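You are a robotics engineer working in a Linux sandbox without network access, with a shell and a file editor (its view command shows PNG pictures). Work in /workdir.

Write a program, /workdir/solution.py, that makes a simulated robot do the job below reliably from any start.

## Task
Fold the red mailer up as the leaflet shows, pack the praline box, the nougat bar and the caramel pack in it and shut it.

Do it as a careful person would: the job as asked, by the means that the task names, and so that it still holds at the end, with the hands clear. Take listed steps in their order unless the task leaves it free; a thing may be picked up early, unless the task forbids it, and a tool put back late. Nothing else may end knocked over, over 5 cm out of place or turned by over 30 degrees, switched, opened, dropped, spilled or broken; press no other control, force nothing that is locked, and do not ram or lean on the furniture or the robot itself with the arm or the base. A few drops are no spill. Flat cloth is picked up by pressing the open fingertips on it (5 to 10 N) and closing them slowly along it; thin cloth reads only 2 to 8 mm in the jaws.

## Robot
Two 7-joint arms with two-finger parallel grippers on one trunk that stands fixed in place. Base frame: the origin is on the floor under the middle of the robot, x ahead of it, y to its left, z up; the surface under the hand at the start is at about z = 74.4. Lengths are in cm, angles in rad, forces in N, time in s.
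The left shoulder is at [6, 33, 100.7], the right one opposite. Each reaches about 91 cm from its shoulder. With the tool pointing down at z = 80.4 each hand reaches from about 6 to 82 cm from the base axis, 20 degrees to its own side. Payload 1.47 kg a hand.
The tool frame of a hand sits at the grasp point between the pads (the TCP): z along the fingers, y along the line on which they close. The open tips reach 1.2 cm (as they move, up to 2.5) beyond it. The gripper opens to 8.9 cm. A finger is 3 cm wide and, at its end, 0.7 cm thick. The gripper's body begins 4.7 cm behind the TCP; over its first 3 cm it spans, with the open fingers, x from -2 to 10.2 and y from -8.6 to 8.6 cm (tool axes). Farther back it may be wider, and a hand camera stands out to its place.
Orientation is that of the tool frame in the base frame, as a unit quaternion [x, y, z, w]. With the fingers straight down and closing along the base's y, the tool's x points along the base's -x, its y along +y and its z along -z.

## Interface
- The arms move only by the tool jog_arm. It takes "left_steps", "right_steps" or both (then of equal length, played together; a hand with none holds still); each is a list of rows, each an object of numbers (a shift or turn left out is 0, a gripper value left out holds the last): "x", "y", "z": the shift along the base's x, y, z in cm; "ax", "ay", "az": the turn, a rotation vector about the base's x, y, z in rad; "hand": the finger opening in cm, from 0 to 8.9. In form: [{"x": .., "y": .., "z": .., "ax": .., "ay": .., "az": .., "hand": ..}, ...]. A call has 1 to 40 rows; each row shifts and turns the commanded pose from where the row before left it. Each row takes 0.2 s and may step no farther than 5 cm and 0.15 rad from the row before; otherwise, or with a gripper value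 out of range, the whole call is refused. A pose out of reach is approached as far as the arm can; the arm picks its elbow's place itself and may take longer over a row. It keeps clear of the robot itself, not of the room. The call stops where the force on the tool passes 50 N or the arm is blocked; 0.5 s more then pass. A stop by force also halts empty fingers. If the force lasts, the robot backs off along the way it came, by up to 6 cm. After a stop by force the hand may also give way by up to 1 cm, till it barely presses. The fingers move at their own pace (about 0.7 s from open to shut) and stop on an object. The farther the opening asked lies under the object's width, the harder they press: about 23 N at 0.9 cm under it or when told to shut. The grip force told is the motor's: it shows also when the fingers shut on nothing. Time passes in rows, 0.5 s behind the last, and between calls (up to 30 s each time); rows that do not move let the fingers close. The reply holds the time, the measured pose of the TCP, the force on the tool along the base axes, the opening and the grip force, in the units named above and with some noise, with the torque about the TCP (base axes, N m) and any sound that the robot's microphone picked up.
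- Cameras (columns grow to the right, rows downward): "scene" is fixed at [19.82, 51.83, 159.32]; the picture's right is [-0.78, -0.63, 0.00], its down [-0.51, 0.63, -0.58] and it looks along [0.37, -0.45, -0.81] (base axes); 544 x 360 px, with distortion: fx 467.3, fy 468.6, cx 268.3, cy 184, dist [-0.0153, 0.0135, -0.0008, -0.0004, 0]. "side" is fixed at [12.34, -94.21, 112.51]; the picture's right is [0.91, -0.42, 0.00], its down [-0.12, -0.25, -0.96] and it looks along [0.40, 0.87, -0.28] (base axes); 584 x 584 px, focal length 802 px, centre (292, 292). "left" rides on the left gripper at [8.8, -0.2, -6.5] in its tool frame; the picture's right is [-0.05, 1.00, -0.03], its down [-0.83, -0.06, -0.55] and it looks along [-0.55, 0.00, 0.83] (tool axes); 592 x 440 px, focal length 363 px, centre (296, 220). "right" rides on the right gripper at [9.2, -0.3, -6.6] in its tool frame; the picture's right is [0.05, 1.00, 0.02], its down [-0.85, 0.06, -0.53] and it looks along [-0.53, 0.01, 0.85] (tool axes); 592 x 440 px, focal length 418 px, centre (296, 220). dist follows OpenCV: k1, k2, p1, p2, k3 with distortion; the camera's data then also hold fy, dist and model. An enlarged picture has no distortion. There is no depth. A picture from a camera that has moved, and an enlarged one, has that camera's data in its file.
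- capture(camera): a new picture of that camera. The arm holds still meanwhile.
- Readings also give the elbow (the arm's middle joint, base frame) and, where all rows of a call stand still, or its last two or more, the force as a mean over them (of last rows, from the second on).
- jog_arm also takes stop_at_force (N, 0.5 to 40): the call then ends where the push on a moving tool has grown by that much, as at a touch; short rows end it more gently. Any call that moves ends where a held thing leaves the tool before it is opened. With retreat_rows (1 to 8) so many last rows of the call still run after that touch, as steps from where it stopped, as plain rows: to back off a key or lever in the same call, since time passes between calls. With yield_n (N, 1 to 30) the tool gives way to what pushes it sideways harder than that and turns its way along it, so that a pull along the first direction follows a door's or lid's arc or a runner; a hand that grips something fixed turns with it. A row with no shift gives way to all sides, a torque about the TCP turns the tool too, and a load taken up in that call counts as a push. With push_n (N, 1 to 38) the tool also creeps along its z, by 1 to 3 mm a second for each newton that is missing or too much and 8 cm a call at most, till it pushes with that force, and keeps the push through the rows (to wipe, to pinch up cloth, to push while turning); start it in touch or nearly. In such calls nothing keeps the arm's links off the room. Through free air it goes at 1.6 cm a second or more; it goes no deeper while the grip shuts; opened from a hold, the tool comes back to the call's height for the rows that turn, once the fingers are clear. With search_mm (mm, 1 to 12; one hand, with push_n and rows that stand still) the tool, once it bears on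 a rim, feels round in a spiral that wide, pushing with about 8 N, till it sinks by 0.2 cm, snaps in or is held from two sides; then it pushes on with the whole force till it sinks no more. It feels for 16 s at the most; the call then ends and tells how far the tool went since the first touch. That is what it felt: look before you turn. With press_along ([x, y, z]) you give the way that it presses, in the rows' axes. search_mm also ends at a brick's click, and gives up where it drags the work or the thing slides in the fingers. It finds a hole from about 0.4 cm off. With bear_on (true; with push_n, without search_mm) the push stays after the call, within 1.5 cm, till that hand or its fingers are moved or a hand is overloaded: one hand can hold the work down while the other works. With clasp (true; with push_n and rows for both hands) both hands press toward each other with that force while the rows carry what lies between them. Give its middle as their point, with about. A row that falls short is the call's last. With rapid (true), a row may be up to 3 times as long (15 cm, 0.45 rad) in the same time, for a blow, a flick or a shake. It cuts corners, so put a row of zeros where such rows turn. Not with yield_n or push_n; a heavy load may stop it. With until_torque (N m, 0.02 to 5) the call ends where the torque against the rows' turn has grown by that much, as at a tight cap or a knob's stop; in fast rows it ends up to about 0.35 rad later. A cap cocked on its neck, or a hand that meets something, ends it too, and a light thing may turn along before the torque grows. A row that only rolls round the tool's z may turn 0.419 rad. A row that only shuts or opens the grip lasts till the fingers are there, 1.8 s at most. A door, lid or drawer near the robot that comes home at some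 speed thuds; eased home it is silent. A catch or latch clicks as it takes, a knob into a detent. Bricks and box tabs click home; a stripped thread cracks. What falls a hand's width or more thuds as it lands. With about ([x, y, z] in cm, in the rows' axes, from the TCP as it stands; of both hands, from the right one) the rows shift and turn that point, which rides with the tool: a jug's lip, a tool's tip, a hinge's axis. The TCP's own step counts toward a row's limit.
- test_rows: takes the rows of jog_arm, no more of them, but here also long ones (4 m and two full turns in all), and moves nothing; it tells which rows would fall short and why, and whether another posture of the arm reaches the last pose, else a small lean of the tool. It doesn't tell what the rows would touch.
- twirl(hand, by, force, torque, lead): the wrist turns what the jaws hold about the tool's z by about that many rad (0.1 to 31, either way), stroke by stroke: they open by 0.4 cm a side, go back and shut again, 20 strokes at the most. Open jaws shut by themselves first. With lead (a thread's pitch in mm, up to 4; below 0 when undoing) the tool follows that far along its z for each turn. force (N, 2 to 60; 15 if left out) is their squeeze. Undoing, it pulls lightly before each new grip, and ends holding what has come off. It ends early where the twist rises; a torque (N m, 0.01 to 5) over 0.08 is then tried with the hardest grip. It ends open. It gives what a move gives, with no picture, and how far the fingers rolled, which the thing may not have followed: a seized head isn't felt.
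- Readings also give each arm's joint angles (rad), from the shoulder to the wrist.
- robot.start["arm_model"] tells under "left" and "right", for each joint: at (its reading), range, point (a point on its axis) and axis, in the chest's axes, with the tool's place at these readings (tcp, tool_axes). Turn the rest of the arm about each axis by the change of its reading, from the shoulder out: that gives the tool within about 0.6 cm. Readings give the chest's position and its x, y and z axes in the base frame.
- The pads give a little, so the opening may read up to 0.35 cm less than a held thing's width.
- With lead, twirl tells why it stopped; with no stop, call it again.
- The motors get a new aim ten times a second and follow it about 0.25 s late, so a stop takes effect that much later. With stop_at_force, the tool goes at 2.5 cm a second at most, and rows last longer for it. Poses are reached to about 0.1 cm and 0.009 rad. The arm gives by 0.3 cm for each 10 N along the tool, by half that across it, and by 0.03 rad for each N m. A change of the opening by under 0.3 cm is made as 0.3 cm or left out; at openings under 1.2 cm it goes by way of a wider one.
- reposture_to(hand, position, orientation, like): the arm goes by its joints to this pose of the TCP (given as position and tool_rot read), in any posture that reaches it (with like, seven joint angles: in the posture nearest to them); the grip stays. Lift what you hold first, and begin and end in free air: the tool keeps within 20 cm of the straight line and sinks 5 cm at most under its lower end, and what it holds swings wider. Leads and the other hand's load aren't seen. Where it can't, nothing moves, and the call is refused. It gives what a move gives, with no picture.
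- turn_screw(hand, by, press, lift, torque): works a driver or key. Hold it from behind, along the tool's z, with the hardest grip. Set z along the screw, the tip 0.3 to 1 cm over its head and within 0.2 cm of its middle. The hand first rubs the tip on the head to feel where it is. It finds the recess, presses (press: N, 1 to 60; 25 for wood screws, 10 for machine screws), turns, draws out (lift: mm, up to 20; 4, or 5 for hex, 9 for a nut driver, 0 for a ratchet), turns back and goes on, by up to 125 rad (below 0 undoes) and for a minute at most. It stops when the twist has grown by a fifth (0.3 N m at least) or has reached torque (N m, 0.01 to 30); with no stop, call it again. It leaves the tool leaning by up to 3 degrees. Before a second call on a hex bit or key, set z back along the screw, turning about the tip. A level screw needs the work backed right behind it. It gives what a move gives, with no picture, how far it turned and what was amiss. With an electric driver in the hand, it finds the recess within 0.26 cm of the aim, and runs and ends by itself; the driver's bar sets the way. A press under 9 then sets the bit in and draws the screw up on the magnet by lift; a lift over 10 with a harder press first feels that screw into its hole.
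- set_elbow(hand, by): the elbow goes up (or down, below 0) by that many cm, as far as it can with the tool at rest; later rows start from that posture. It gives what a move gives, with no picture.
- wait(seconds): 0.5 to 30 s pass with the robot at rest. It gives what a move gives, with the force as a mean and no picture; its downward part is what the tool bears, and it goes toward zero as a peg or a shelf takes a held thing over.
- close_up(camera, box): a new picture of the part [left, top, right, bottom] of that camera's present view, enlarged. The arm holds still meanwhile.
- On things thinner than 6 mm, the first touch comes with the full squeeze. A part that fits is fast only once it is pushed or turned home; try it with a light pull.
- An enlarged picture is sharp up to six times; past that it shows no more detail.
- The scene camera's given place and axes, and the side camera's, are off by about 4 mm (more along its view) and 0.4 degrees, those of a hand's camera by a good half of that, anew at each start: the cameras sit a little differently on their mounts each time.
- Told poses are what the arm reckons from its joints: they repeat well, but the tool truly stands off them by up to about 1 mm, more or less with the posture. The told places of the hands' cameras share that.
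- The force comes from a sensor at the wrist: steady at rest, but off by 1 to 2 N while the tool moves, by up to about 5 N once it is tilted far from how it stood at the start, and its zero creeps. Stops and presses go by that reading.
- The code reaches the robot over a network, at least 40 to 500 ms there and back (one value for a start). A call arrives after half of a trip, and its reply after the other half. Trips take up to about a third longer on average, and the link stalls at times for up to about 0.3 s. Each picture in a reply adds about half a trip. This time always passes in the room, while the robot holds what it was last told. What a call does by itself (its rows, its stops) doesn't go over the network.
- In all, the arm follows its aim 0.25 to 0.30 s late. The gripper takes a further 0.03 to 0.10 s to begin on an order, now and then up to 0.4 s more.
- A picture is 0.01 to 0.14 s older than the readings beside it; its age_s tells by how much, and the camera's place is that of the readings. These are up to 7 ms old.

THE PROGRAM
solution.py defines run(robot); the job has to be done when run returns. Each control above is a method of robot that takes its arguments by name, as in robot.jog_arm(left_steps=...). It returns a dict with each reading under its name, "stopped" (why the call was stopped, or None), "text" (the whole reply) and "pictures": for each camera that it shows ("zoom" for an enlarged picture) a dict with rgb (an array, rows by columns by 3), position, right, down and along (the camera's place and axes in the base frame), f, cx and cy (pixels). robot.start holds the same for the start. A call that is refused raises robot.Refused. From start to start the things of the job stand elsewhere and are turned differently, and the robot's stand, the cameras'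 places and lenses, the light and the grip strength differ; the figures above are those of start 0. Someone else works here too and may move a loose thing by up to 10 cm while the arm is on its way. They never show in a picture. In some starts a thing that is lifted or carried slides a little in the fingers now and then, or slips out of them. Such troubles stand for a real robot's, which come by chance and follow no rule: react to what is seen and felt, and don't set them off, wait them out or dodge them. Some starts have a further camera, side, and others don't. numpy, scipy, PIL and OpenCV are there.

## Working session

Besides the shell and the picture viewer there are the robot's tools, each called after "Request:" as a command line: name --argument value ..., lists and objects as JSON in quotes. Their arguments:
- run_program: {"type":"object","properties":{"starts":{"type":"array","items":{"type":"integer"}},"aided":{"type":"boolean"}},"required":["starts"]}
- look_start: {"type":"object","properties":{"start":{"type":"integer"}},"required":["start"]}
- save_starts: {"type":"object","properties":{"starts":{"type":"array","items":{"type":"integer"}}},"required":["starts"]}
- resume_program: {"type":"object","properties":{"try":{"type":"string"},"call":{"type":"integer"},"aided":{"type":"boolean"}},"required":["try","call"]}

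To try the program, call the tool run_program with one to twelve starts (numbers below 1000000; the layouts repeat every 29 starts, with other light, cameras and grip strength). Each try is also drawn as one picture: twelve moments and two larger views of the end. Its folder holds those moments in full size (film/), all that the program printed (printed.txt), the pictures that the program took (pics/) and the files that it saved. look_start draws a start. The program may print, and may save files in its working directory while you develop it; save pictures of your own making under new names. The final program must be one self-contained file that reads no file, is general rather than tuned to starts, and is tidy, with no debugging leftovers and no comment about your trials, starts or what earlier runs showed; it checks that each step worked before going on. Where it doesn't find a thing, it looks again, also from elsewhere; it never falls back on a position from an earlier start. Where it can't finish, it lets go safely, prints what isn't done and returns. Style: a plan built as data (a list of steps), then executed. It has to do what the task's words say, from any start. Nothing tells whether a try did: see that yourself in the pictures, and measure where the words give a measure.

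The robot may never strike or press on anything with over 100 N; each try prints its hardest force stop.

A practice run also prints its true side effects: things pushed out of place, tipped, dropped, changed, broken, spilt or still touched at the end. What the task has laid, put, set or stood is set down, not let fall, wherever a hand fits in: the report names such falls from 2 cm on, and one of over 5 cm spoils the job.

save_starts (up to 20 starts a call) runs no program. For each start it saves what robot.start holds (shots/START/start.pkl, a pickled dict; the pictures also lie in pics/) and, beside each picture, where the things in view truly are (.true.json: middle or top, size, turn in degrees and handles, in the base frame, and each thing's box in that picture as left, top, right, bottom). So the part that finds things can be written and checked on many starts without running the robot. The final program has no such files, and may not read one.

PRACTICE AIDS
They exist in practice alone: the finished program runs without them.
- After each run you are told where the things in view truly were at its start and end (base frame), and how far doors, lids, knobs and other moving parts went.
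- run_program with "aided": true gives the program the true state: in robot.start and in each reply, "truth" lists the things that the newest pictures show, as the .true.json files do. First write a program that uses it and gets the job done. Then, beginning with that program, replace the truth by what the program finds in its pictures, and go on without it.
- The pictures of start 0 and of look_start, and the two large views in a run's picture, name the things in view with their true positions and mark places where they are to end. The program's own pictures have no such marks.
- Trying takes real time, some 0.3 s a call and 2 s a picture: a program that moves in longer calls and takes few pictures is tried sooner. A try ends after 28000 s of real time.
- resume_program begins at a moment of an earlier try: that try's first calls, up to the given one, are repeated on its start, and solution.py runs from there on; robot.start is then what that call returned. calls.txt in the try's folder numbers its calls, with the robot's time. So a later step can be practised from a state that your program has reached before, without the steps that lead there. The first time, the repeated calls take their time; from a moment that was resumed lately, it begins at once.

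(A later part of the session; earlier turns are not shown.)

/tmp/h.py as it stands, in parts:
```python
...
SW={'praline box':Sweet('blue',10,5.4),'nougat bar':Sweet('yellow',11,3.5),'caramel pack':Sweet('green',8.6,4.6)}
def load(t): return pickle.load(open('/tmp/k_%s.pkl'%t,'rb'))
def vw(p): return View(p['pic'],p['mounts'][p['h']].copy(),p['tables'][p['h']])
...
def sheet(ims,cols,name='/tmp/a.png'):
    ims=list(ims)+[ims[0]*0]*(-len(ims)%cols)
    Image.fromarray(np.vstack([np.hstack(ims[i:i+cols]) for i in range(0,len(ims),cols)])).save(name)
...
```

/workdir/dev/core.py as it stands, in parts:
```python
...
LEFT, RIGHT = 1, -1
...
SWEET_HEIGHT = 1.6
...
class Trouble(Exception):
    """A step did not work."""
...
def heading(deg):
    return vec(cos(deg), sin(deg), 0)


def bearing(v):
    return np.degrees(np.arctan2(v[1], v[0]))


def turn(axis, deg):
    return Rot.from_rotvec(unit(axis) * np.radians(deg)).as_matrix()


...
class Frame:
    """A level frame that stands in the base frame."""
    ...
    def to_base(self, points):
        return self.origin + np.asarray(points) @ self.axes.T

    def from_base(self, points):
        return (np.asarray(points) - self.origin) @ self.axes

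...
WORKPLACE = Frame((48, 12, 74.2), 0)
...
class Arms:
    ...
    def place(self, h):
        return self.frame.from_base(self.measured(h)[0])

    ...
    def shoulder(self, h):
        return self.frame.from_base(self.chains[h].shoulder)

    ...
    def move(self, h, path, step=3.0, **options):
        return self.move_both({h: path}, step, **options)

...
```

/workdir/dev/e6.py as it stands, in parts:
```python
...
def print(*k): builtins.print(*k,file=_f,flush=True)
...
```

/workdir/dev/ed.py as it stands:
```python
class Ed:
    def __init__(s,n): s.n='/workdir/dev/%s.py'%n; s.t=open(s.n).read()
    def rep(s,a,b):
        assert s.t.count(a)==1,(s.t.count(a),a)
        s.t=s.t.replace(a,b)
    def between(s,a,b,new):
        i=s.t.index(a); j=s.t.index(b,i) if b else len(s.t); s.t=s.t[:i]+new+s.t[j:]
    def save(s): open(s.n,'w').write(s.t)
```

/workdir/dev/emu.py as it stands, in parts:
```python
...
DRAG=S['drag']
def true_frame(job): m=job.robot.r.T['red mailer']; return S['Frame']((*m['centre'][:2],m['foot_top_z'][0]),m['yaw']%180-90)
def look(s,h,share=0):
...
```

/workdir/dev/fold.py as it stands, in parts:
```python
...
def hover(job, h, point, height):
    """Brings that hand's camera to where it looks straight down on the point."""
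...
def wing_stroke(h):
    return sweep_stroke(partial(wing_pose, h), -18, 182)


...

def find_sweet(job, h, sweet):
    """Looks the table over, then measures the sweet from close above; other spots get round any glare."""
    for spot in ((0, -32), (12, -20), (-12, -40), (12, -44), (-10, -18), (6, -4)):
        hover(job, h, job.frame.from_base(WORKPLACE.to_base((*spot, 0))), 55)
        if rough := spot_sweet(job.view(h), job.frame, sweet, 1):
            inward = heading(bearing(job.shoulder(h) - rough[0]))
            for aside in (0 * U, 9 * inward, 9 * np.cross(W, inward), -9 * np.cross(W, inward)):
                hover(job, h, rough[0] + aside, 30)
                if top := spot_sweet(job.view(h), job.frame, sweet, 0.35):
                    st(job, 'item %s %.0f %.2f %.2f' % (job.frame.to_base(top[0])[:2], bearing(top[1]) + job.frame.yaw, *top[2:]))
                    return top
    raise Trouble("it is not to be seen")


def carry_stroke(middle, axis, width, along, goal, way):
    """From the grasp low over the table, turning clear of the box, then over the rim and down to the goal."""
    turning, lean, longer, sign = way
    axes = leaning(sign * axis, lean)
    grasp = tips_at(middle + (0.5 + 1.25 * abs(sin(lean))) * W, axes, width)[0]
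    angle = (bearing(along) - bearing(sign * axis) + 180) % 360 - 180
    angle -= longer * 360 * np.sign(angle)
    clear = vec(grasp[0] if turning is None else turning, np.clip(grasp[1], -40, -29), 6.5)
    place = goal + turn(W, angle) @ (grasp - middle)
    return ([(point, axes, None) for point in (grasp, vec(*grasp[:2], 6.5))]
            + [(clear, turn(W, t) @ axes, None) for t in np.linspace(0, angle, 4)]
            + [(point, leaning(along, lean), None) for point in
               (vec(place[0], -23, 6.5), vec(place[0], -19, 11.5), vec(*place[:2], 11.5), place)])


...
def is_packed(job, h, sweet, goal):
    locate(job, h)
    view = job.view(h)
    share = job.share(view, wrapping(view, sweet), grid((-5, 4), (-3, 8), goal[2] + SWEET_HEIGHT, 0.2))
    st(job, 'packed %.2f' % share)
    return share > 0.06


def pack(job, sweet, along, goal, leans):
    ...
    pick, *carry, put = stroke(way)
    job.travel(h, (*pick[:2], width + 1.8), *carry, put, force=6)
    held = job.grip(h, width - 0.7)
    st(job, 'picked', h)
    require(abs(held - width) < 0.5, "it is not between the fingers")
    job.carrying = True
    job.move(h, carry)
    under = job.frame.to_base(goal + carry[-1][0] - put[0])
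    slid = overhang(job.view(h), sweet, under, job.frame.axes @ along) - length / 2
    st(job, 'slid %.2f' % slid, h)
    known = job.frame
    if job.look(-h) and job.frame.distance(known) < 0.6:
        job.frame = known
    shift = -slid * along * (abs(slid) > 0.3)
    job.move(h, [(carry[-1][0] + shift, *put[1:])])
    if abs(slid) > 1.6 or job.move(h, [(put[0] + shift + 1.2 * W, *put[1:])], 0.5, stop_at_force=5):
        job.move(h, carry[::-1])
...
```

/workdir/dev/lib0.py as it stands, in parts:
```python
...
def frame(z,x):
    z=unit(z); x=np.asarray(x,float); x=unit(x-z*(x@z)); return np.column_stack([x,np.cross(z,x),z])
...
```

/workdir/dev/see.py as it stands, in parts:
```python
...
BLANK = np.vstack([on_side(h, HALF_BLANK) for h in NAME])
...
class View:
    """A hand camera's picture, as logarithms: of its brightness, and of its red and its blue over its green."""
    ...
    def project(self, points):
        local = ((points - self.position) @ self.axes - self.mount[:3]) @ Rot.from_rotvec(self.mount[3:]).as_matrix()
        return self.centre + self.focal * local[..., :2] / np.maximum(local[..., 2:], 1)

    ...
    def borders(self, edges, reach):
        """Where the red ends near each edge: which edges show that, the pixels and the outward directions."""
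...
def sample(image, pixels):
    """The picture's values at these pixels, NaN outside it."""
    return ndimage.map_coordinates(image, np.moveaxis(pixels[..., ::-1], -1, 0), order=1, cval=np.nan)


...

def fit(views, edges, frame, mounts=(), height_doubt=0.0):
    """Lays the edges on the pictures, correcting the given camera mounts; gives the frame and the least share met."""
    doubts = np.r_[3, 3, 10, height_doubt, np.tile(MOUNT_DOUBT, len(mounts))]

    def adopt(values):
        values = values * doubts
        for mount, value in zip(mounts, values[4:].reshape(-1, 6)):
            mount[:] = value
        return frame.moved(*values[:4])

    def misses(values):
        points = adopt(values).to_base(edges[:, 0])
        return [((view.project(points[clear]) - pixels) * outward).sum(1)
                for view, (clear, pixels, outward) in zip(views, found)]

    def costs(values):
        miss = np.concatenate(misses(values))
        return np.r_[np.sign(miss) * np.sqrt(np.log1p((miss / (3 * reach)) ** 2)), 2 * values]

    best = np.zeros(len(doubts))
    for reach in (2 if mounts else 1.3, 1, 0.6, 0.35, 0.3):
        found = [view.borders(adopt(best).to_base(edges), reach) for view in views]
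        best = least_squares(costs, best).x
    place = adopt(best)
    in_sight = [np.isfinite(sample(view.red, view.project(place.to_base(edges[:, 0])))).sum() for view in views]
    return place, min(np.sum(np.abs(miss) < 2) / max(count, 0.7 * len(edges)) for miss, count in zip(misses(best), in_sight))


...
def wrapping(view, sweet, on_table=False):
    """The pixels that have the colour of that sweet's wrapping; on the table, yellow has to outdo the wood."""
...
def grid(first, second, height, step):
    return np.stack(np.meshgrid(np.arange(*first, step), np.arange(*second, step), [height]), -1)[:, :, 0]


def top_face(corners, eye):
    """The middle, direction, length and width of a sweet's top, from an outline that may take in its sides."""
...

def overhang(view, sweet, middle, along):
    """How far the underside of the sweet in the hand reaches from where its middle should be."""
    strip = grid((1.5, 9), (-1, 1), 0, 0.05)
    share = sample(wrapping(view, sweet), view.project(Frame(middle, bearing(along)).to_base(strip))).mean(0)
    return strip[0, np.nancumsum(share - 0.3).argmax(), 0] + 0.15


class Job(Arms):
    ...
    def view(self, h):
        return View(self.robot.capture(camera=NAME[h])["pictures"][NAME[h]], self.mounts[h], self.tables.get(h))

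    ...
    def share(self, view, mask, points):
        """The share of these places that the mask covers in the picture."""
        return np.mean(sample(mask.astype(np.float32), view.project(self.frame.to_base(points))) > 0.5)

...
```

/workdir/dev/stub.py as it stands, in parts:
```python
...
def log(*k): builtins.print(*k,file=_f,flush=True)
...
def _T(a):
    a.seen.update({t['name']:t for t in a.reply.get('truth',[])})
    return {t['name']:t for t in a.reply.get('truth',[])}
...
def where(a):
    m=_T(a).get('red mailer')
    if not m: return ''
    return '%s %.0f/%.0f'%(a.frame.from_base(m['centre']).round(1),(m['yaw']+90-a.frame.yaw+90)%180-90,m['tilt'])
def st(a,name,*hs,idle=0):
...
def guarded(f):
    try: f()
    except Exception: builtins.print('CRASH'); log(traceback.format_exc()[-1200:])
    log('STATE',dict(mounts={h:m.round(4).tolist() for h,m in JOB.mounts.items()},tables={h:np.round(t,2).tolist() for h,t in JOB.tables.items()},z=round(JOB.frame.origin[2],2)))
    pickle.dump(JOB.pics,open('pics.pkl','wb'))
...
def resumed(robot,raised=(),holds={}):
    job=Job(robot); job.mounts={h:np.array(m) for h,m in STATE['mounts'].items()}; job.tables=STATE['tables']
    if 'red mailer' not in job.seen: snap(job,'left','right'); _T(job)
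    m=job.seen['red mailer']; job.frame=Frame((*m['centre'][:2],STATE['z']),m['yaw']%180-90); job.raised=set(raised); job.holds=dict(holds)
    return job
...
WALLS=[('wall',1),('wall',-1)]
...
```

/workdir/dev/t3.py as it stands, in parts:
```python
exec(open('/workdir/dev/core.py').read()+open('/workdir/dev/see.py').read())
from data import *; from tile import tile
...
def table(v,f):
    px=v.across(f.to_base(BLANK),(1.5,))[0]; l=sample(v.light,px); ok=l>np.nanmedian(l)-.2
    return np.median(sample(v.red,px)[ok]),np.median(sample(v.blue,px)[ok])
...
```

View /tmp/a.png

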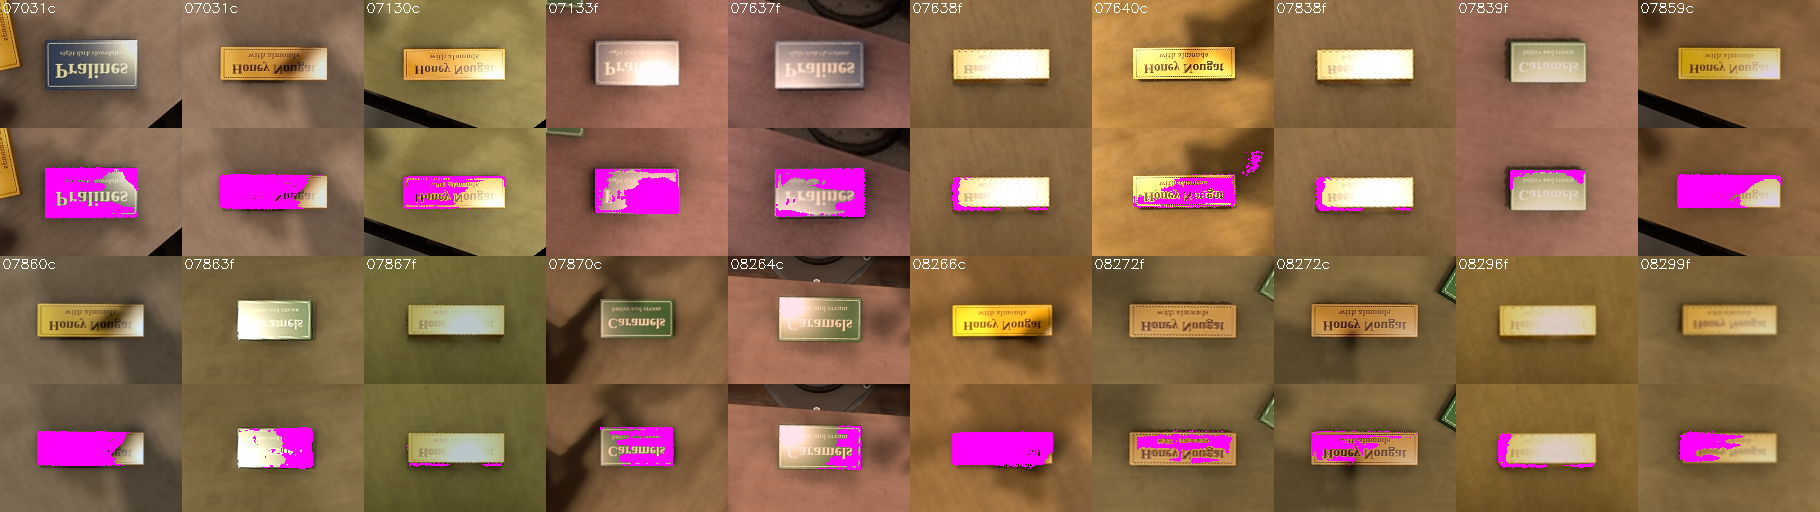

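```bash
cd /workdir && python3 - <<'E'
import sys; sys.path.insert(0,'dev')
from ed import Ed
e=Ed('see')
e.between('def wrapping(','def grid(','''def wrapping(view, sweet, margin=1.0):
    """The pixels that have the colour of that sweet's wrapping, judged against the table's."""
    red, blue = view.red - view.table[0], view.blue - view.table[1]
    bright = np.maximum(view.light - np.percentile(view.light, 70), 0)
    return {"blue": (blue - red > 0.3 * margin) & (view.blue > -0.17) & (view.red < 0.3),
            "green": (red < -0.16 * margin) & (view.red < 0.03) & (view.blue < -0.15),
            "yellow": (0.6 * bright - blue > 0.33 * margin) & (view.blue < -0.45) & (np.abs(view.red - 0.27) < 0.33),
            }[sweet.colour]


def wrapping_at_box(view, sweet):
    """The same against the red card: there yellow may be dull in the shade, or look green where it is overexposed."""
    if sweet.colour == "yellow":
        return wrapping(view, sweet) | (view.blue < -0.3) & (view.red < -0.7 * view.blue)
    return wrapping(view, sweet) & (view.light < 5.4)


''')
e.rep('''def spot_sweet(view, frame, sweet, slack):
    """The top face of the patch that looks most like the sweet, or None; the slack is for its proportions."""
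    eye = frame.from_base(view.position)
    plane = grid((-45, 45), (-45, 45), SWEET_HEIGHT, 0.1) + eye * (1, 1, 0)
    mask = (sample(wrapping(view, sweet, True), view.project(frame.to_base(plane))) > 0.5).astype(np.uint8)
    for how, size in ((cv2.MORPH_CLOSE, 5), (cv2.MORPH_OPEN, 9)):
        mask = cv2.morphologyEx(mask, how, cv2.getStructuringElement(cv2.MORPH_ELLIPSE, (size, size)))
        patches, _ = cv2.findContours(mask, cv2.RETR_EXTERNAL, cv2.CHAIN_APPROX_SIMPLE)
        cv2.fillPoly(mask, patches, 1)
    best, least = None, 1.0
    for patch in (patch for patch in patches if cv2.contourArea(patch) > 1000):
        box = cv2.minAreaRect(patch)
        _, _, length, width = top = top_face(plane[0, 0] + 0.1 * np.c_[cv2.boxPoints(box), np.zeros(4)], eye)
        unlike = max(abs(length / sweet.length - 1) / 0.2, abs(length * sweet.width / sweet.length - width) / slack,
                     (1 - cv2.contourArea(patch) / np.prod(box[1])) / 0.3)
        if unlike < least:
            best, least = top, unlike
    return best
''','''def outlines(mask):
    """The large patches of a mask, with their lettering filled in."""
    mask = mask.astype(np.uint8)
    for how, size in ((cv2.MORPH_CLOSE, 5), (cv2.MORPH_OPEN, 9)):
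        mask = cv2.morphologyEx(mask, how, cv2.getStructuringElement(cv2.MORPH_ELLIPSE, (size, size)))
        patches, _ = cv2.findContours(mask, cv2.RETR_EXTERNAL, cv2.CHAIN_APPROX_SIMPLE)
        cv2.fillPoly(mask, patches, 1)
    return [patch for patch in patches if cv2.contourArea(patch) > 1000]


def spot_sweet(view, frame, sweet, slack, margin):
    """The top face of the patch that looks most like the sweet, or None; the slack is for its proportions."""
    eye = frame.from_base(view.position)
    plane = grid((-45, 45), (-45, 45), SWEET_HEIGHT, 0.1) + eye * (1, 1, 0)
    best, least = None, 1.0
    for patch in outlines(sample(wrapping(view, sweet, margin), view.project(frame.to_base(plane))) > 0.5):
        box = cv2.minAreaRect(patch)
        middle, axis, length, width = top_face(plane[0, 0] + 0.1 * np.c_[cv2.boxPoints(box), np.zeros(4)], eye)
        to_scale = length * sweet.width / sweet.length
        unlike = max(abs(length / sweet.length - 1) / 0.2, abs(to_scale - width) / slack,
                     (1 - cv2.contourArea(patch) / np.prod(box[1])) / 0.3)
        if unlike < least:
            best, least = (middle, axis, length, (width + to_scale) / 2), unlike
    return best
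''')
e.rep("share = sample(wrapping(view, sweet), view","share = sample(wrapping_at_box(view, sweet), view")
e.rep("ndimage.map_coordinates(image, np.moveaxis(pixels[..., ::-1], -1, 0), order=1, cval=np.nan)","ndimage.map_coordinates(image, np.moveaxis(pixels[..., ::-1], -1, 0), np.float32, order=1, cval=np.nan)")
e.rep("sample(mask.astype(np.float32), view","sample(mask, view")
e.save()
E
cat > /tmp/c4.py <<'E'
exec(open('/tmp/h.py').read())
MS=(1,.6,.35,1.6)
miss=collections.defaultdict(list);S=collections.defaultdict(list);false=collections.defaultdict(list)
for p in load('pack'):
    F=Frame(*p['frame']); v=vw(p)
    if p['pic']['along'][2]<-.99:
      close=p['pic']['position'][2]-F.origin[2]<40
      for n in SW if not close else [p['step'][9:]]:
        t=p['truth'].get(n)
        if np.linalg.norm((t['centre']-F.origin)[:2])<6: continue
        px=v.project(np.array(t['centre'])+np.array([(5,5,0),(5,-5,0),(-5,5,0),(-5,-5,0)])); vis=(px>0).all() and (px<(592,330)).all()
        for m in MS:
            r=spot_sweet(v,F,SW[n],.35 if close else 1,m); tag=p['run'][1:3]+p['run'][9:]+'fc'[int(close)]
            if vis: miss[n[0],m].append(None if r else tag)
            if r:
                d=turn(W,-t['yaw'])@(F.to_base(r[0])-t['centre'])
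                if np.linalg.norm(d[:2])>2: false[n[0],m].append(tag)
                elif close: S[n[0],m].append([d[0],d[1],r[2]-t['size'][0],r[3]-t['size'][1]])
for k in sorted(miss): print(k,len(miss[k]),' '.join(m for m in miss[k] if m),'FALSE',false[k]); print('   ',*np.percentile(S[k],[0,50,100],axis=0).T)
E
python3 /tmp/c4.py
```

```text
('c', 0.35) 126 7641f 7839f 7839f 7839f 7863f 7863f 7870c 8264c FALSE []
    [-0.22  0.02  0.19] [-0.14  0.01  0.17] [-0.26 -0.05  0.11] [-0.24 -0.05  0.04]
('c', 0.6) 126 7641f 7839f 7839f 7839f 7863f 7863f 7870c 8264c FALSE []
    [-0.22  0.02  0.19] [-0.14  0.01  0.17] [-0.26 -0.05  0.09] [-0.24 -0.05  0.04]
('c', 1) 126 7641f 7839f 7839f 7839f 7863f 7863f 7863f 7870c 8264c FALSE []
    [-0.29  0.02  0.19] [-0.13  0.01  0.17] [-0.47 -0.08  0.06] [-0.24 -0.06  0.04]
('c', 1.6) 126 7129c 7130c 7632c 7635c 7641f 7641f 7641f 7641f 7641c 7643c 7839f 7839f 7839f 7858c 7863f 7863f 7863f 7863c 7870c 8264c 8268f 8268f 8268f 8268f 8268f 8299f 8299f 8299f FALSE []
    [-0.3   0.03  0.19] [-0.13  0.02  0.17] [-0.46 -0.12 -0.06] [-0.24 -0.11 -0.02]
('n', 0.35) 108 7031c 7638f 7638f 7640c 7838f 7838f 7860c 7867f 7867f 7867f 7867f 7867f 8266c 8266c 8269c 8296f 8296f 8296f 8299f FALSE []
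    [-0.31 -0.04  0.14] [-0.14  0.01  0.16] [-0.54  0.15  0.44] [0.03 0.19 0.35]
('n', 0.6) 108 7031c 7130c 7638f 7638f 7838f 7838f 7859c 7860c 7867f 7867f 7867f 7867f 7867f 8266c 8266c 8296f 8296f 8296f 8299f FALSE []
    [-0.31  0.    0.14] [-0.16 -0.01  0.21] [-0.54  0.1   0.29] [0.03 0.16 0.25]
('n', 1) 108 7031c 7130c 7638f 7638f 7640c 7838f 7838f 7859c 7860c 7867f 7867f 7867f 7867f 7867f 8266c 8272f 8272f 8272c 8296f 8296f 8296f 8299f FALSE ['7867f', '7867f', '7867f', '7867f']
    [-0.31 -0.04  0.15] [-0.15 -0.01  0.18] [-0.75  0.04  0.23] [-0.11  0.1   0.28]
('n', 1.6) 108 7031c 7129f 7129f 7129c 7130c 7638f 7638f 7640c 7641c 7838f 7838f 7859c 7860c 7867f 7867f 7867f 7867c 7867f 7867f 7867c 7867f 7867f 7867c 7867f 7867f 7867c 7870f 8272f 8272f 8272f 8272c 8272c 8296f 8296f 8296f 8299f FALSE []
    [-0.29  0.    0.13] [-0.18  0.02  0.18] [-0.58 -0.05  0.15] [-0.1   0.06  0.18]
('p', 0.35) 67  FALSE []
    [-0.12 -0.    0.19] [-0.17  0.01  0.17] [-0.2   0.03  0.18] [-0.05  0.06  0.16]
('p', 0.6) 67  FALSE []
    [-0.12 -0.    0.19] [-0.15  0.01  0.17] [-0.2  -0.01  0.13] [-0.05  0.05  0.12]
('p', 1) 67 7031c 7133f 7637f FALSE []
    [-0.14 -0.01  0.19] [-0.16  0.01  0.17] [-0.2  -0.03  0.12] [-0.07 -0.    0.11]
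('p', 1.6) 67 7031f 7031c 7133f 7133c 7136f 7635c 7635f 7635c 7637f 7637c 7839f 7839c 7860f 7860c 7865f 8264c 8264f 8264c 8271f 8294f 8294f FALSE []
    [-0.14 -0.    0.19] [-0.13  0.03  0.17] [-0.29 -0.1   0.05] [-0.17 -0.05  0.06]
```

```bash
cd /workdir && cat > /tmp/c4.py <<'E'
exec(open('/tmp/h.py').read())
ims=[]
for p in load('pack'):
    if p['run']!='078_start67' or p['pic']['along'][2]>-.99 or 'nougat' not in p['step']: continue
    F=Frame(*p['frame']); v=vw(p); n='nougat bar'; t=p['truth'][n]
    close=p['pic']['position'][2]-F.origin[2]<40
    r=spot_sweet(v,F,SW[n],.35 if close else 1,1)
    if len(ims)<7: print(p['n'],close,r and (F.to_base(r[0]),round(r[2],1),round(r[3],1)),t['centre'])
    m=p['pic']['rgb'].copy(); m[wrapping(v,SW[n])]=(255,0,255); ims.append(m[::2,::2])
sheet(ims[:6],6)
E
python3 /tmp/c4.py
```

```text
367 False None [42.9, -5.2, 75.2]
370 False (array([53.81, 24.53, 74.45]), np.float64(9.2), np.float64(2.8)) [42.9, -5.2, 75.2]
374 True None [42.9, -5.2, 75.2]
379 True None [42.9, -5.2, 75.2]
384 True None [42.9, -5.2, 75.2]
389 True None [42.9, -5.2, 75.2]
393 False (array([42.94, -5.05, 74.45]), np.float64(10.3), np.float64(3.2)) [42.9, -5.2, 75.2]
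```

View /tmp/a.png

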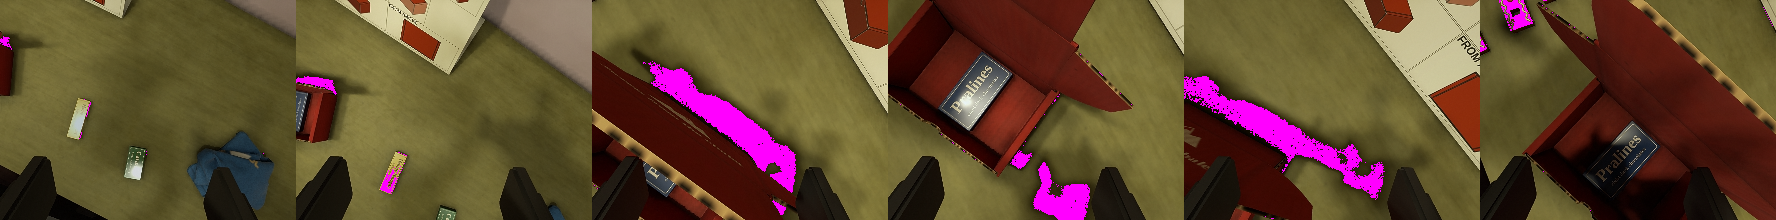

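```bash
cd /workdir && cat > /tmp/c4.py <<'E'
exec(open('/tmp/h.py').read())
def wrapping(view, sweet, ms):
    margin,s=ms
    blue = view.blue - view.table[1]
    bright = view.light - np.percentile(view.light, 70)
    return (np.maximum(0.6 * bright,s*bright) - blue > 0.33 * margin) & (view.blue < -0.45) & (np.abs(view.red - 0.27) < 0.33)
MS=[(m,s) for m in(.6,1) for s in(.2,.4,.6)]
miss=collections.defaultdict(list);S=collections.defaultdict(list);false=collections.defaultdict(list)
n='nougat bar'
for p in load('pack'):
    F=Frame(*p['frame']); v=vw(p)
    close=p['pic']['position'][2]-F.origin[2]<40
    if p['pic']['along'][2]<-.99 and (not close or n in p['step']):
        t=p['truth'].get(n)
        if np.linalg.norm((t['centre']-F.origin)[:2])<6: continue
        px=v.project(np.array(t['centre'])+np.array([(5,5,0),(5,-5,0),(-5,5,0),(-5,-5,0)])); vis=(px>0).all() and (px<(592,330)).all()
        for m in MS:
            r=spot_sweet(v,F,SW[n],.35 if close else 1,m); tag=p['run'][1:3]+p['run'][9:]+'fc'[int(close)]
            if vis: miss[m].append(None if r else tag)
            if r:
                d=turn(W,-t['yaw'])@(F.to_base(r[0])-t['centre'])
                if np.linalg.norm(d[:2])>2: false[m].append(tag)
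                elif close: S[m].append([d[0],d[1],r[2]-t['size'][0],r[3]-t['size'][1]])
for k in sorted(miss): print(k,len(miss[k]),' '.join(m for m in miss[k] if m),'FALSE',false[k]); print('   ',*np.percentile(S[k],[0,50,100],axis=0).T)
E
python3 /tmp/c4.py
cat > /tmp/c5.py <<'E'
exec(open('/tmp/h.py').read())
src=open('/workdir/dev/see.py').read(); i=src.index('def fit('); j=src.index('# -----',i)
exec(src[i:j].replace('return place, min(','return place, list('))
G=collections.defaultdict(list)
for p in load('find'): G[p['run']].append(p)
out=[]
for r,P in G.items():
    P=P[-4:]; M={1:np.zeros(6),-1:np.zeros(6)}
    f,met=fit([View(p['pic'],M[p['h']]) for p in P],BLANK,Frame(*P[0]['frame']),M.values(),1); out.append((min(met),r,np.array(met)))
for o in sorted(out)[:8]: print(*o[1:])
print(np.median([o[2] for o in out],0))
E
python3 /tmp/c5.py
```

```text
(0.6, 0.2) 108 7031c 7130c 7638f 7638f 7838f 7838f 7859c 7860c 7867f 7867f 7867f 7867f 7867f 8272c 8296f 8296f 8296f 8299f FALSE []
    [-0.31  0.01  0.13] [-0.16  0.    0.18] [-0.53  0.07  0.24] [-0.01  0.1   0.19]
(0.6, 0.4) 108 7031c 7130c 7638f 7638f 7838f 7838f 7859c 7860c 7867f 7867f 7867f 7867f 7867f 8272c 8272c 8296f 8296f 8296f 8299f FALSE []
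    [-0.3   0.01  0.13] [-0.16 -0.01  0.15] [-0.56  0.04  0.22] [-0.01  0.09  0.17]
(0.6, 0.6) 108 7031c 7130c 7638f 7638f 7838f 7838f 7859c 7860c 7867f 7867f 7867f 7867f 7867f 8272c 8272c 8296f 8296f 8296f 8299f FALSE []
    [-0.29  0.    0.11] [-0.16 -0.01  0.14] [-0.58  0.02  0.2 ] [-0.03  0.07  0.15]
(1, 0.2) 108 7031c 7129c 7130c 7638f 7638f 7640c 7838f 7838f 7859c 7860c 7867f 7867f 7867f 7867f 7867f 8272f 8272f 8272c 8272c 8296f 8296f 8296f 8299f FALSE []
    [-0.3  -0.02  0.14] [-0.15 -0.    0.15] [-0.75  0.04  0.18] [-0.14  0.09  0.16]
(1, 0.4) 108 7031c 7129c 7130c 7638f 7638f 7640c 7838f 7838f 7859c 7860c 7867f 7867f 7867f 7867f 7867f 8272f 8272f 8272c 8272c 8296f 8296f 8296f 8299f FALSE []
    [-0.28 -0.03  0.12] [-0.15 -0.    0.13] [-0.75  0.01  0.16] [-0.16  0.07  0.14]
(1, 0.6) 108 7031c 7129c 7130c 7638f 7638f 7640c 7838f 7838f 7859c 7860c 7867f 7867f 7867f 7867f 7867f 8272f 8272f 8272c 8272c 8296f 8296f 8296f 8299f FALSE []
    [-0.29 -0.03  0.11] [-0.16 -0.01  0.15] [-0.76 -0.02  0.16] [-0.17  0.06  0.13]
082_start68 [0.61 0.93 0.97 0.93]
082_start72 [0.81 0.82 0.87 0.93]
071_start43 [0.81 0.81 0.86 0.94]
076_start43 [0.81 0.81 0.87 0.94]
078_start58 [0.82 0.9  0.86 0.94]
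071_start33 [0.82 0.89 0.93 0.91]
076_start40 [0.83 0.92 0.97 0.95]
082_start96 [0.83 0.9  0.94 0.93]
[0.87 0.91 0.95 0.92]
```

```bash
cd /workdir && cat > /tmp/c5.py <<'E'
exec(open('/tmp/h.py').read())
P=[p for p in load('find') if p['run']=='082_start68']
for p in P:
    m=p['truth']['red mailer']; F=Frame((*m['centre'][:2],P[-1]['frame'][0][2]),m['yaw']%180-90)
    f,met=fit([View(p['pic'],np.zeros(6))],BLANK,F,(),1)
    print(p['n'],p['h'],f.origin-F.origin,round(f.yaw-F.yaw,2),round(met,2),p['pic']['position'],p['pic']['along'],p['pic'].get('age_s'))
p=P[-4]; v=vw(p); F=fit([vw(q) for q in P[-3:]],BLANK,F,(),1)[0]
im=cv2.resize((255*(p['pic']['rgb']/255)**.6).astype(np.uint8),None,fx=2,fy=2)
clear,px,out=v.borders(F.to_base(BLANK),.3); q=v.project(F.to_base(BLANK[:,0])); ms=np.full(len(q),np.nan); ms[clear]=((q[clear]-px)*out).sum(1)
for x,e in zip(q,ms): cv2.circle(im,tuple(int(a) for a in 2*x+.5),2,(0,255,0) if abs(e)<2 else (0,0,255) if np.isnan(e) else (255,255,0),-1)
Image.fromarray(im).save('/tmp/a.png')
E
python3 /tmp/c5.py; sed -n 1,12p runs/082_start68/calls.txt | tr '\n' ';'; head -12 runs/082_start68/log.txt | cut -c1-200
```

```text
6 1 [ 0.39 -0.13  0.21] 0.14 0.9 [ 48.16  18.2  129.25] [ 0.03 -0.03 -1.  ] 0.034
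9 1 [ 0.37 -0.03  0.24] 0.18 0.86 [ 43.88  26.27 115.39] [ 0.03 -0.03 -1.  ] 0.052
12 1 [0.18 0.24 0.21] 0.05 0.93 [ 34.13  52.63 110.9 ] [ 0.04 -0.5  -0.87] 0.048
15 -1 [ 0.2  -0.06  0.08] -0.23 0.96 [ 44.12  17.95 115.52] [-0.01  0.01 -1.  ] 0.042
18 -1 [-0.13 -0.27 -0.07] -0.23 0.93 [ 37.77  -9.42 110.99] [-0.01  0.53 -0.85] 0.032
27 1 [ 0.37 -0.12  0.22] 0.13 0.9 [ 48.17  18.25 129.28] [ 0.03 -0.03 -1.  ] 0.044
30 1 [ 0.38 -0.07  0.24] 0.19 0.86 [ 43.79  26.41 115.16] [ 0.03 -0.02 -1.  ] 0.032
33 1 [0.17 0.23 0.19] 0.02 0.93 [ 34.24  52.9  110.64] [ 0.04 -0.5  -0.86] 0.051
36 -1 [ 0.18 -0.03  0.08] -0.25 0.97 [ 43.91  18.17 115.35] [-0.01  0.01 -1.  ] 0.023
39 -1 [-0.12 -0.28 -0.1 ] -0.23 0.93 [ 37.47  -9.14 110.77] [-0.01  0.53 -0.85] 0.034
1 1.0 s jog_arm;2 4.8 s reposture_to;3 5.6 s jog_arm;4 9.2 s reposture_to;5 10.0 s jog_arm;6 10.1 s capture;7 13.8 s reposture_to;8 14.6 s jog_arm;9 14.7 s capture;10 16.9 s reposture_to;11 17.8 s jog_arm;12 17.8 s capture;== find the flat mailer 0 0
  way 0.30 0  [-10.4   9.8  -0.8] 3/0 
  way 0.30 0  [-10.4   9.8  -0.8] 3/0 
  way 0.30 0  [-0.4  0.2  0.1] -0/0 
  way 0.30 0  [-0.4  0.2  0.1] -0/0 
  joints [-0.333, -0.592, -0.012, 2.353, -0.007, 1.382, 1.279] [0.742, -0.096, 0.061, 1.929, 0.01, 1.309, 2.314] [-1.89 21.94 31.18] [ -1.4  -22.12  31.11]
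  TROUBLE the views of the flat mailer do not agree l F[ 0.1  0.2 -0.3] w8.60 r F[0.2 0.1 0. ] w8.60 [-0.   0.1  0.2] 1/0 
== find the flat mailer 20 26
  way 0.30 0  [-10.4   9.8  -0.8] 3/0 
  way 0.30 0  [-10.4   9.8  -0.8] 3/0 
  way 0.30 0  [-0.3 -0.1  0.3] 0/0 
  way 0.30 0  [-0.3 -0.1  0.3] 0/0 
```

View /tmp/a.png

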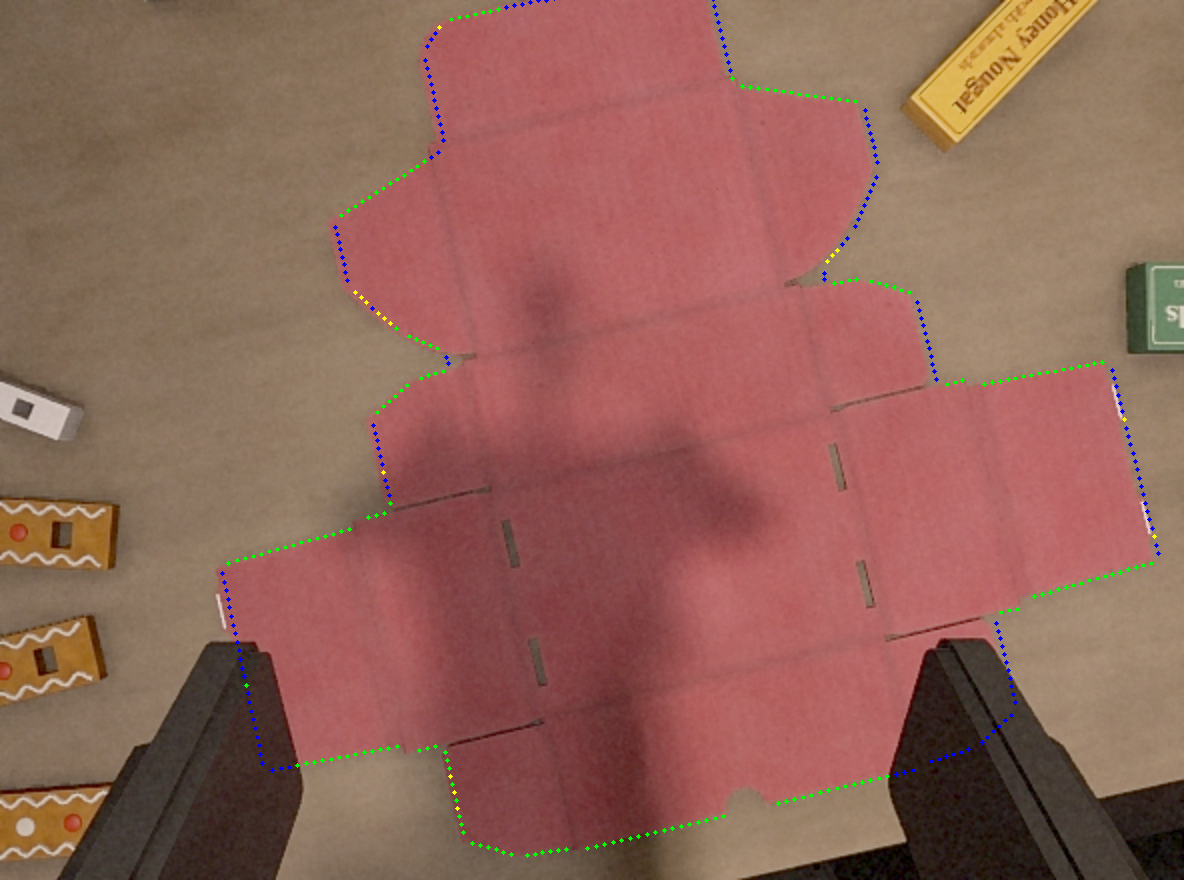

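```bash
cd /workdir && cat > /tmp/c5.py <<'E'
exec(open('/tmp/h.py').read())
src=open('/workdir/dev/see.py').read(); i=src.index('def fit('); j=src.index('# -----',i)
G=collections.defaultdict(list)
for p in load('find'): G[p['run']].append(p)
for seq in('(2 if mounts else 1.3, 1, 0.6, 0.35, 0.3)','(2, 1, 0.6, 0.5, 0.5) if mounts else (1.3, 1, 0.6, 0.35, 0.3)','(2, 1, 0.7, 0.7) if mounts else (1.3, 1, 0.6, 0.35, 0.3)'):
    exec(src[i:j].replace('(2 if mounts else 1.3, 1, 0.6, 0.35, 0.3)',seq))
    out=[];E=[];E2=[]
    for r,P in G.items():
        P=P[-4:]; M={1:np.zeros(6),-1:np.zeros(6)}; Vs=[View(p['pic'],M[p['h']]) for p in P]; m=P[-1]['truth']['red mailer']
        f,met=fit(Vs,BLANK,Frame(*P[0]['frame']),M.values(),1); out.append(met)
        f.origin[2]=m['foot_top_z'][0]; f,met=fit(Vs,BLANK,f,M.values())
        E.append(f.from_base(m['centre'])[:2])
        for v in Vs[1::2]: E2.append(fit([v],BLANK,f)[0].from_base(m['centre'])[:2])
    print(np.sort(out)[:4],np.mean(E,0),np.std(E,0).round(3)*10,np.abs(E).max(0),'| look',np.mean(E2,0),np.std(E2,0)*10,np.abs(E2).max(0))
E
python3 /tmp/c5.py
```

```text
[0.61 0.81 0.81 0.81] [0.   0.04] [0.58 0.63] [0.13 0.18] | look [-0.    0.03] [0.58 0.87] [0.15 0.23]
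[0.8  0.81 0.81 0.82] [0.01 0.04] [0.6  0.62] [0.12 0.17] | look [-0.    0.03] [0.6  0.83] [0.16 0.2 ]
[0.81 0.81 0.81 0.82] [0.01 0.04] [0.61 0.62] [0.12 0.17] | look [-0.    0.03] [0.61 0.84] [0.16 0.2 ]
```

```bash
cd /workdir && python3 - <<'E'
import sys; sys.path.insert(0,'dev')
from ed import Ed
e=Ed('see')
e.rep("(2 if mounts else 1.3, 1, 0.6, 0.35, 0.3)","(2, 1, 0.7, 0.7) if mounts else (1.3, 1, 0.6, 0.35, 0.3)")
e.rep("    bright = np.maximum(view.light - np.percentile(view.light, 70), 0)\n","    shine = np.interp(view.light - np.percentile(view.light, 70), (-2, 0, 2), (-0.4, 0, 1.2))\n")
e.rep("(0.6 * bright - blue >","(shine - blue >")
e.rep('''    """How far the underside of the sweet in the hand reaches from where its middle should be."""''','''    """How far the sweet has slid lengthwise in the fingers, judged by its end; 0 if its colour does not show."""''')
e.rep('''    return strip[0, np.nancumsum(share - 0.3).argmax(), 0] + 0.15
''','''    end = strip[0, np.nancumsum(share - 0.3).argmax(), 0] + 0.15
    return end - length / 2 if end > 2 else 0.0
''')
e.rep("def overhang(view, sweet, middle, along):","def slippage(view, sweet, length, middle, along):")
e.save()
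e=Ed('fold')
e.between('def find_sweet(','def carry_stroke(','''def look_for(job, h, sweet, spot, height, slack):
    """Looks down on the spot, from higher up where the hand would else be too near the standing lid."""
    hover(job, h, spot, height if abs(spot[1]) > 19 else max(height, 40))
    view = job.view(h)
    return spot_sweet(view, job.frame, sweet, slack, 0.6) or spot_sweet(view, job.frame, sweet, slack, 1.1)


def find_sweet(job, h, sweet):
    """Looks the table over, then measures the sweet from close above; other spots get round any glare."""
    for spot in ((0, -32), (12, -20), (-12, -40), (12, -44), (-10, -18), (6, -4)):
        if rough := look_for(job, h, sweet, job.frame.from_base(WORKPLACE.to_base((*spot, 0))), 55, 1):
            inward = heading(bearing(job.shoulder(h) - rough[0]))
            for aside in (0 * U, 9 * inward, 9 * np.cross(W, inward), -9 * np.cross(W, inward)):
                if top := look_for(job, h, sweet, rough[0] + aside, 30, 0.35):
                    st(job, 'item %s %.0f %.2f %.2f' % (job.frame.to_base(top[0])[:2], bearing(top[1]) + job.frame.yaw, *top[2:]))
                    return top
    raise Trouble("it is not to be seen")


''')
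e.rep("share = job.share(view, wrapping(view, sweet), grid","share = job.share(view, wrapping_at_box(view, sweet), grid")
e.rep("return share > 0.06","return share > 0.14")
e.rep("slid = overhang(job.view(h), sweet, under, job.frame.axes @ along) - length / 2","slid = slippage(job.view(h), sweet, length, under, job.frame.axes @ along)")
e.save()
E
cat > dev/e12.py <<'E'
def run(robot):
    def f():
        job=resumed(robot,WALLS+[('side',1),('side',-1)],{RIGHT:hold_wall}); h=LEFT
        def s(n):
            _T(job); t=job.seen.get('nougat bar'); log(' ',n,job.place(h),t and (t['centre'],t['yaw'],t['tilt']),'nougat bar' in _T(job), where(job))
        s('start')
        stroke=wing_stroke(h)
        job.move(h,stroke[-8:],1.5); s('back')
        for k in range(3):
            job.move(h,stroke[11:-8],1,stop_at_force=15); s('again')
            job.move(h,stroke[-8:],1.5); s('back')
    guarded(f)
E
dev/rs 082_start66 e12.py; for r in runs/07[168]_* runs/082*; do echo -n "${r:5:3}${r:14} "; awk '/^== /{s=$4} /TROUBLE/&&s~/praline|nougat|caramel/{printf "%s:%s%s ", substr(s,1,1),$2,$4}' $r/log.txt; echo -n "| "; done
```

```text
07129 | 07130 | 07133 | 07136 | 07138 | 07139 | 07141 | 07143 | 07632 | 07634 | 07635 p:somethingin | 07637 | 07638 | 07639 | 07640 | 07641 | 07642 | 07643 p:itnot c:stoppedrow | 07838 c:stoppedrow c:somethingin | 07839 | 07858 | 07859 | 07860 | 07862 | 07863 | 07865 | 07867 n:itlonger n:itlonger n:itlonger n:itlonger | 07870 | 08261 | 08264 p:somethingin | 08266 n:itnot | 08268 n:itnot n:itnot n:itnot n:itnot | 08269 c:itnot | 08271 c:stoppedrow | 08272 | 08288 | 08291 | 08294 p:stoppedrow c:itnot | 08296 p:stoppedrow | 08299 | 
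```

Request:
resume_program --try "082_start66" --call 442 --aided true

```text
start 66: the program ran to its end; ended at 912 s after 7 calls; force stops 0; side effects: sweets box right side is still touched; sweets box right inner is still touched; picture: runs/087_start66/film.png
truly, at the start (base frame, cm): red mailer middle [51.7, 10.4, 74.6], turned -93.0 degrees; praline box middle [38.9, -9.1, 75.2], turned -106.0 degrees; red mailer inside top [52.1, 10.4, 74.7], turned -93.0 degrees; nougat bar middle [50.5, -26.7, 75.2], turned -151.0 degrees; caramel pack middle [65.0, -13.4, 75.3], turned 83.0 degrees; red mailer right inner wall middle [50.7, -9.9, 74.6], turned to 0.0 degrees (shut 90.0, open 0.0); red mailer front wall middle [42.3, 10.8, 74.6], turned to 0.0 degrees (shut 90.0, open 0.0); red mailer right wall top middle [50.9, -6.2, 74.6], turned to 0.0 degrees (shut 90.0, open 0.0); red mailer left front ear middle [43.0, 22.4, 74.6], turned to -0.0 degrees (shut 90.0, open 0.0); red mailer right front ear middle [41.9, -0.8, 74.6], turned to -0.0 degrees (shut 90.0, open 0.0); red mailer right outer wall middle [51.1, -2.4, 74.6], turned to -0.0 degrees (shut 90.0, open 0.0); red mailer left outer wall middle [52.2, 23.2, 74.6], turned to -0.0 degrees (shut 90.0, open 0.0); red mailer left wall top middle [52.4, 27.0, 74.6], turned to 0.0 degrees (shut 90.0, open 0.0); blue t-shirt middle [59.5, -53.4, 76.6], its own corners (two of the hem, then the upper outer ends) [[54.4, -55.7, 74.7], [59.9, -52.8, 74.6], [62.7, -59.5, 74.5], [55.1, -41.8, 74.6]], the middle of its top edge [64.0, -49.9, 74.6], 22% lying open; red mailer right back ear middle [60.3, -1.7, 74.6], turned to 0.0 degrees (shut 90.0, open 0.0); red mailer back wall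 middle [61.0, 10.0, 74.6], turned to -0.0 degrees (shut 90.0, open 0.0)
truly, at the end (base frame, cm): red mailer middle [52.7, 10.0, 74.6], turned -90.0 degrees; praline box middle [53.0, 9.6, 75.5], turned 180.0 degrees; nougat bar middle [51.5, 12.7, 77.1], turned 102.0 degrees; caramel pack middle [65.0, -13.4, 75.3], turned 83.0 degrees; red mailer right wall top middle [52.6, 1.0, 81.5], turned to 91.6 degrees (shut 90.0, open 0.0); red mailer right front ear middle [49.4, 1.0, 77.9], turned to 89.6 degrees (shut 90.0, open 0.0); red mailer right inner wall middle [52.6, 1.3, 78.0], turned to 88.8 degrees (shut 90.0, open 0.0); red mailer right outer wall middle [52.6, 0.7, 78.0], turned to 89.8 degrees (shut 90.0, open 0.0); red mailer left lid wing middle [56.4, 17.7, 87.3], turned to 102.5 degrees (shut 90.0, open 0.0); red mailer left wall top middle [52.7, 19.0, 81.5], turned to 91.8 degrees (shut 90.0, open 0.0); red mailer front wall middle [46.7, 10.0, 78.0], turned to 89.7 degrees (shut 90.0, open 0.0); red mailer right lid wing middle [58.9, -0.8, 87.2], turned to -1.4 degrees (shut 90.0, open 0.0); red mailer left outer wall middle [52.7, 19.4, 78.0], turned to 89.6 degrees (shut 90.0, open 0.0); red mailer left back ear middle [56.0, 19.0, 77.9], turned to 89.5 degrees (shut 90.0, open 0.0); red mailer lid middle [58.9, 10.0, 87.2], turned to -1.5 degrees (shut 90.0, open 0.0); red mailer back wall middle [58.6, 10.0, 78.0], turned to 89.1 degrees (shut 90.0, open 0.0)
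truly, parts that move: red mailer right inner wall turns from 90 (shut) to 0 (open) degrees: 0 at the start, 0 to 88.8 on the way, 88.8 at the end; red mailer front wall turns from 90 (shut) to 0 (open) degrees: 0 at the start, 0 to 89.7 on the way, 89.7 at the end; red mailer right wall top turns from 90 (shut) to 0 (open) degrees: 0 at the start, 0 to 91.7 on the way, 91.6 at the end; red mailer left front ear turns from 90 (shut) to 0 (open) degrees: -0 at the start, -0 to -0 on the way, -0 at the end; red mailer right front ear turns from 90 (shut) to 0 (open) degrees: -0 at the start, -0 to 89.6 on the way, 89.6 at the end; red mailer right outer wall turns from 90 (shut) to 0 (open) degrees: -0 at the start, -0 to 90 on the way, 89.8 at the end; red mailer left outer wall turns from 90 (shut) to 0 (open) degrees: -0 at the start, -0 to 89.6 on the way, 89.6 at the end; red mailer left wall top turns from 90 (shut) to 0 (open) degrees: 0 at the start, 0 to 91.8 on the way, 91.8 at the end
```

```bash
cd /workdir && cat runs/087_start66/log.txt | cut -c1-150
```

```text
  start [ 3.9   4.31 14.33] ([51.6, 9.6, 77.1], 89.0, 0) True [0.  0.  0.1] 0/0
  back [ 1.97 12.32 14.54] ([51.5, 9.6, 77.1], 90.0, 0) True [0.  0.  0.1] 0/0
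  again [ 3.99  4.31 14.31] ([51.6, 9.5, 77.1], 90.0, 0) True [0.  0.  0.1] 0/0
  back [ 1.92 12.27 14.64] ([51.5, 9.6, 77.1], 90.0, 0) True [0.  0.  0.1] 0/0
  again [ 3.93  4.29 14.35] ([51.6, 12.7, 77.1], 102.0, 2) True [0.  0.  0.1] 0/0
  back [ 1.95 12.27 14.58] ([51.5, 12.8, 77.1], 102.0, 3) True [0.  0.  0.1] 0/0
  again [ 3.93  4.28 14.38] ([51.6, 12.7, 77.1], 102.0, 4) True [0.  0.  0.1] 0/0
  back [ 2.02 12.19 14.61] ([51.5, 12.7, 77.1], 102.0, 4) True [0.  0.  0.1] 0/0
STATE {'mounts': {1: [-0.1113, 0.1503, -0.2769, 0.0043, 0.0012, -0.0019], -1: [0.1957, 0.2676, -0.3785, -0.0034, -0.0032, 0.0018]}, 'tables': {1: [0.1
```

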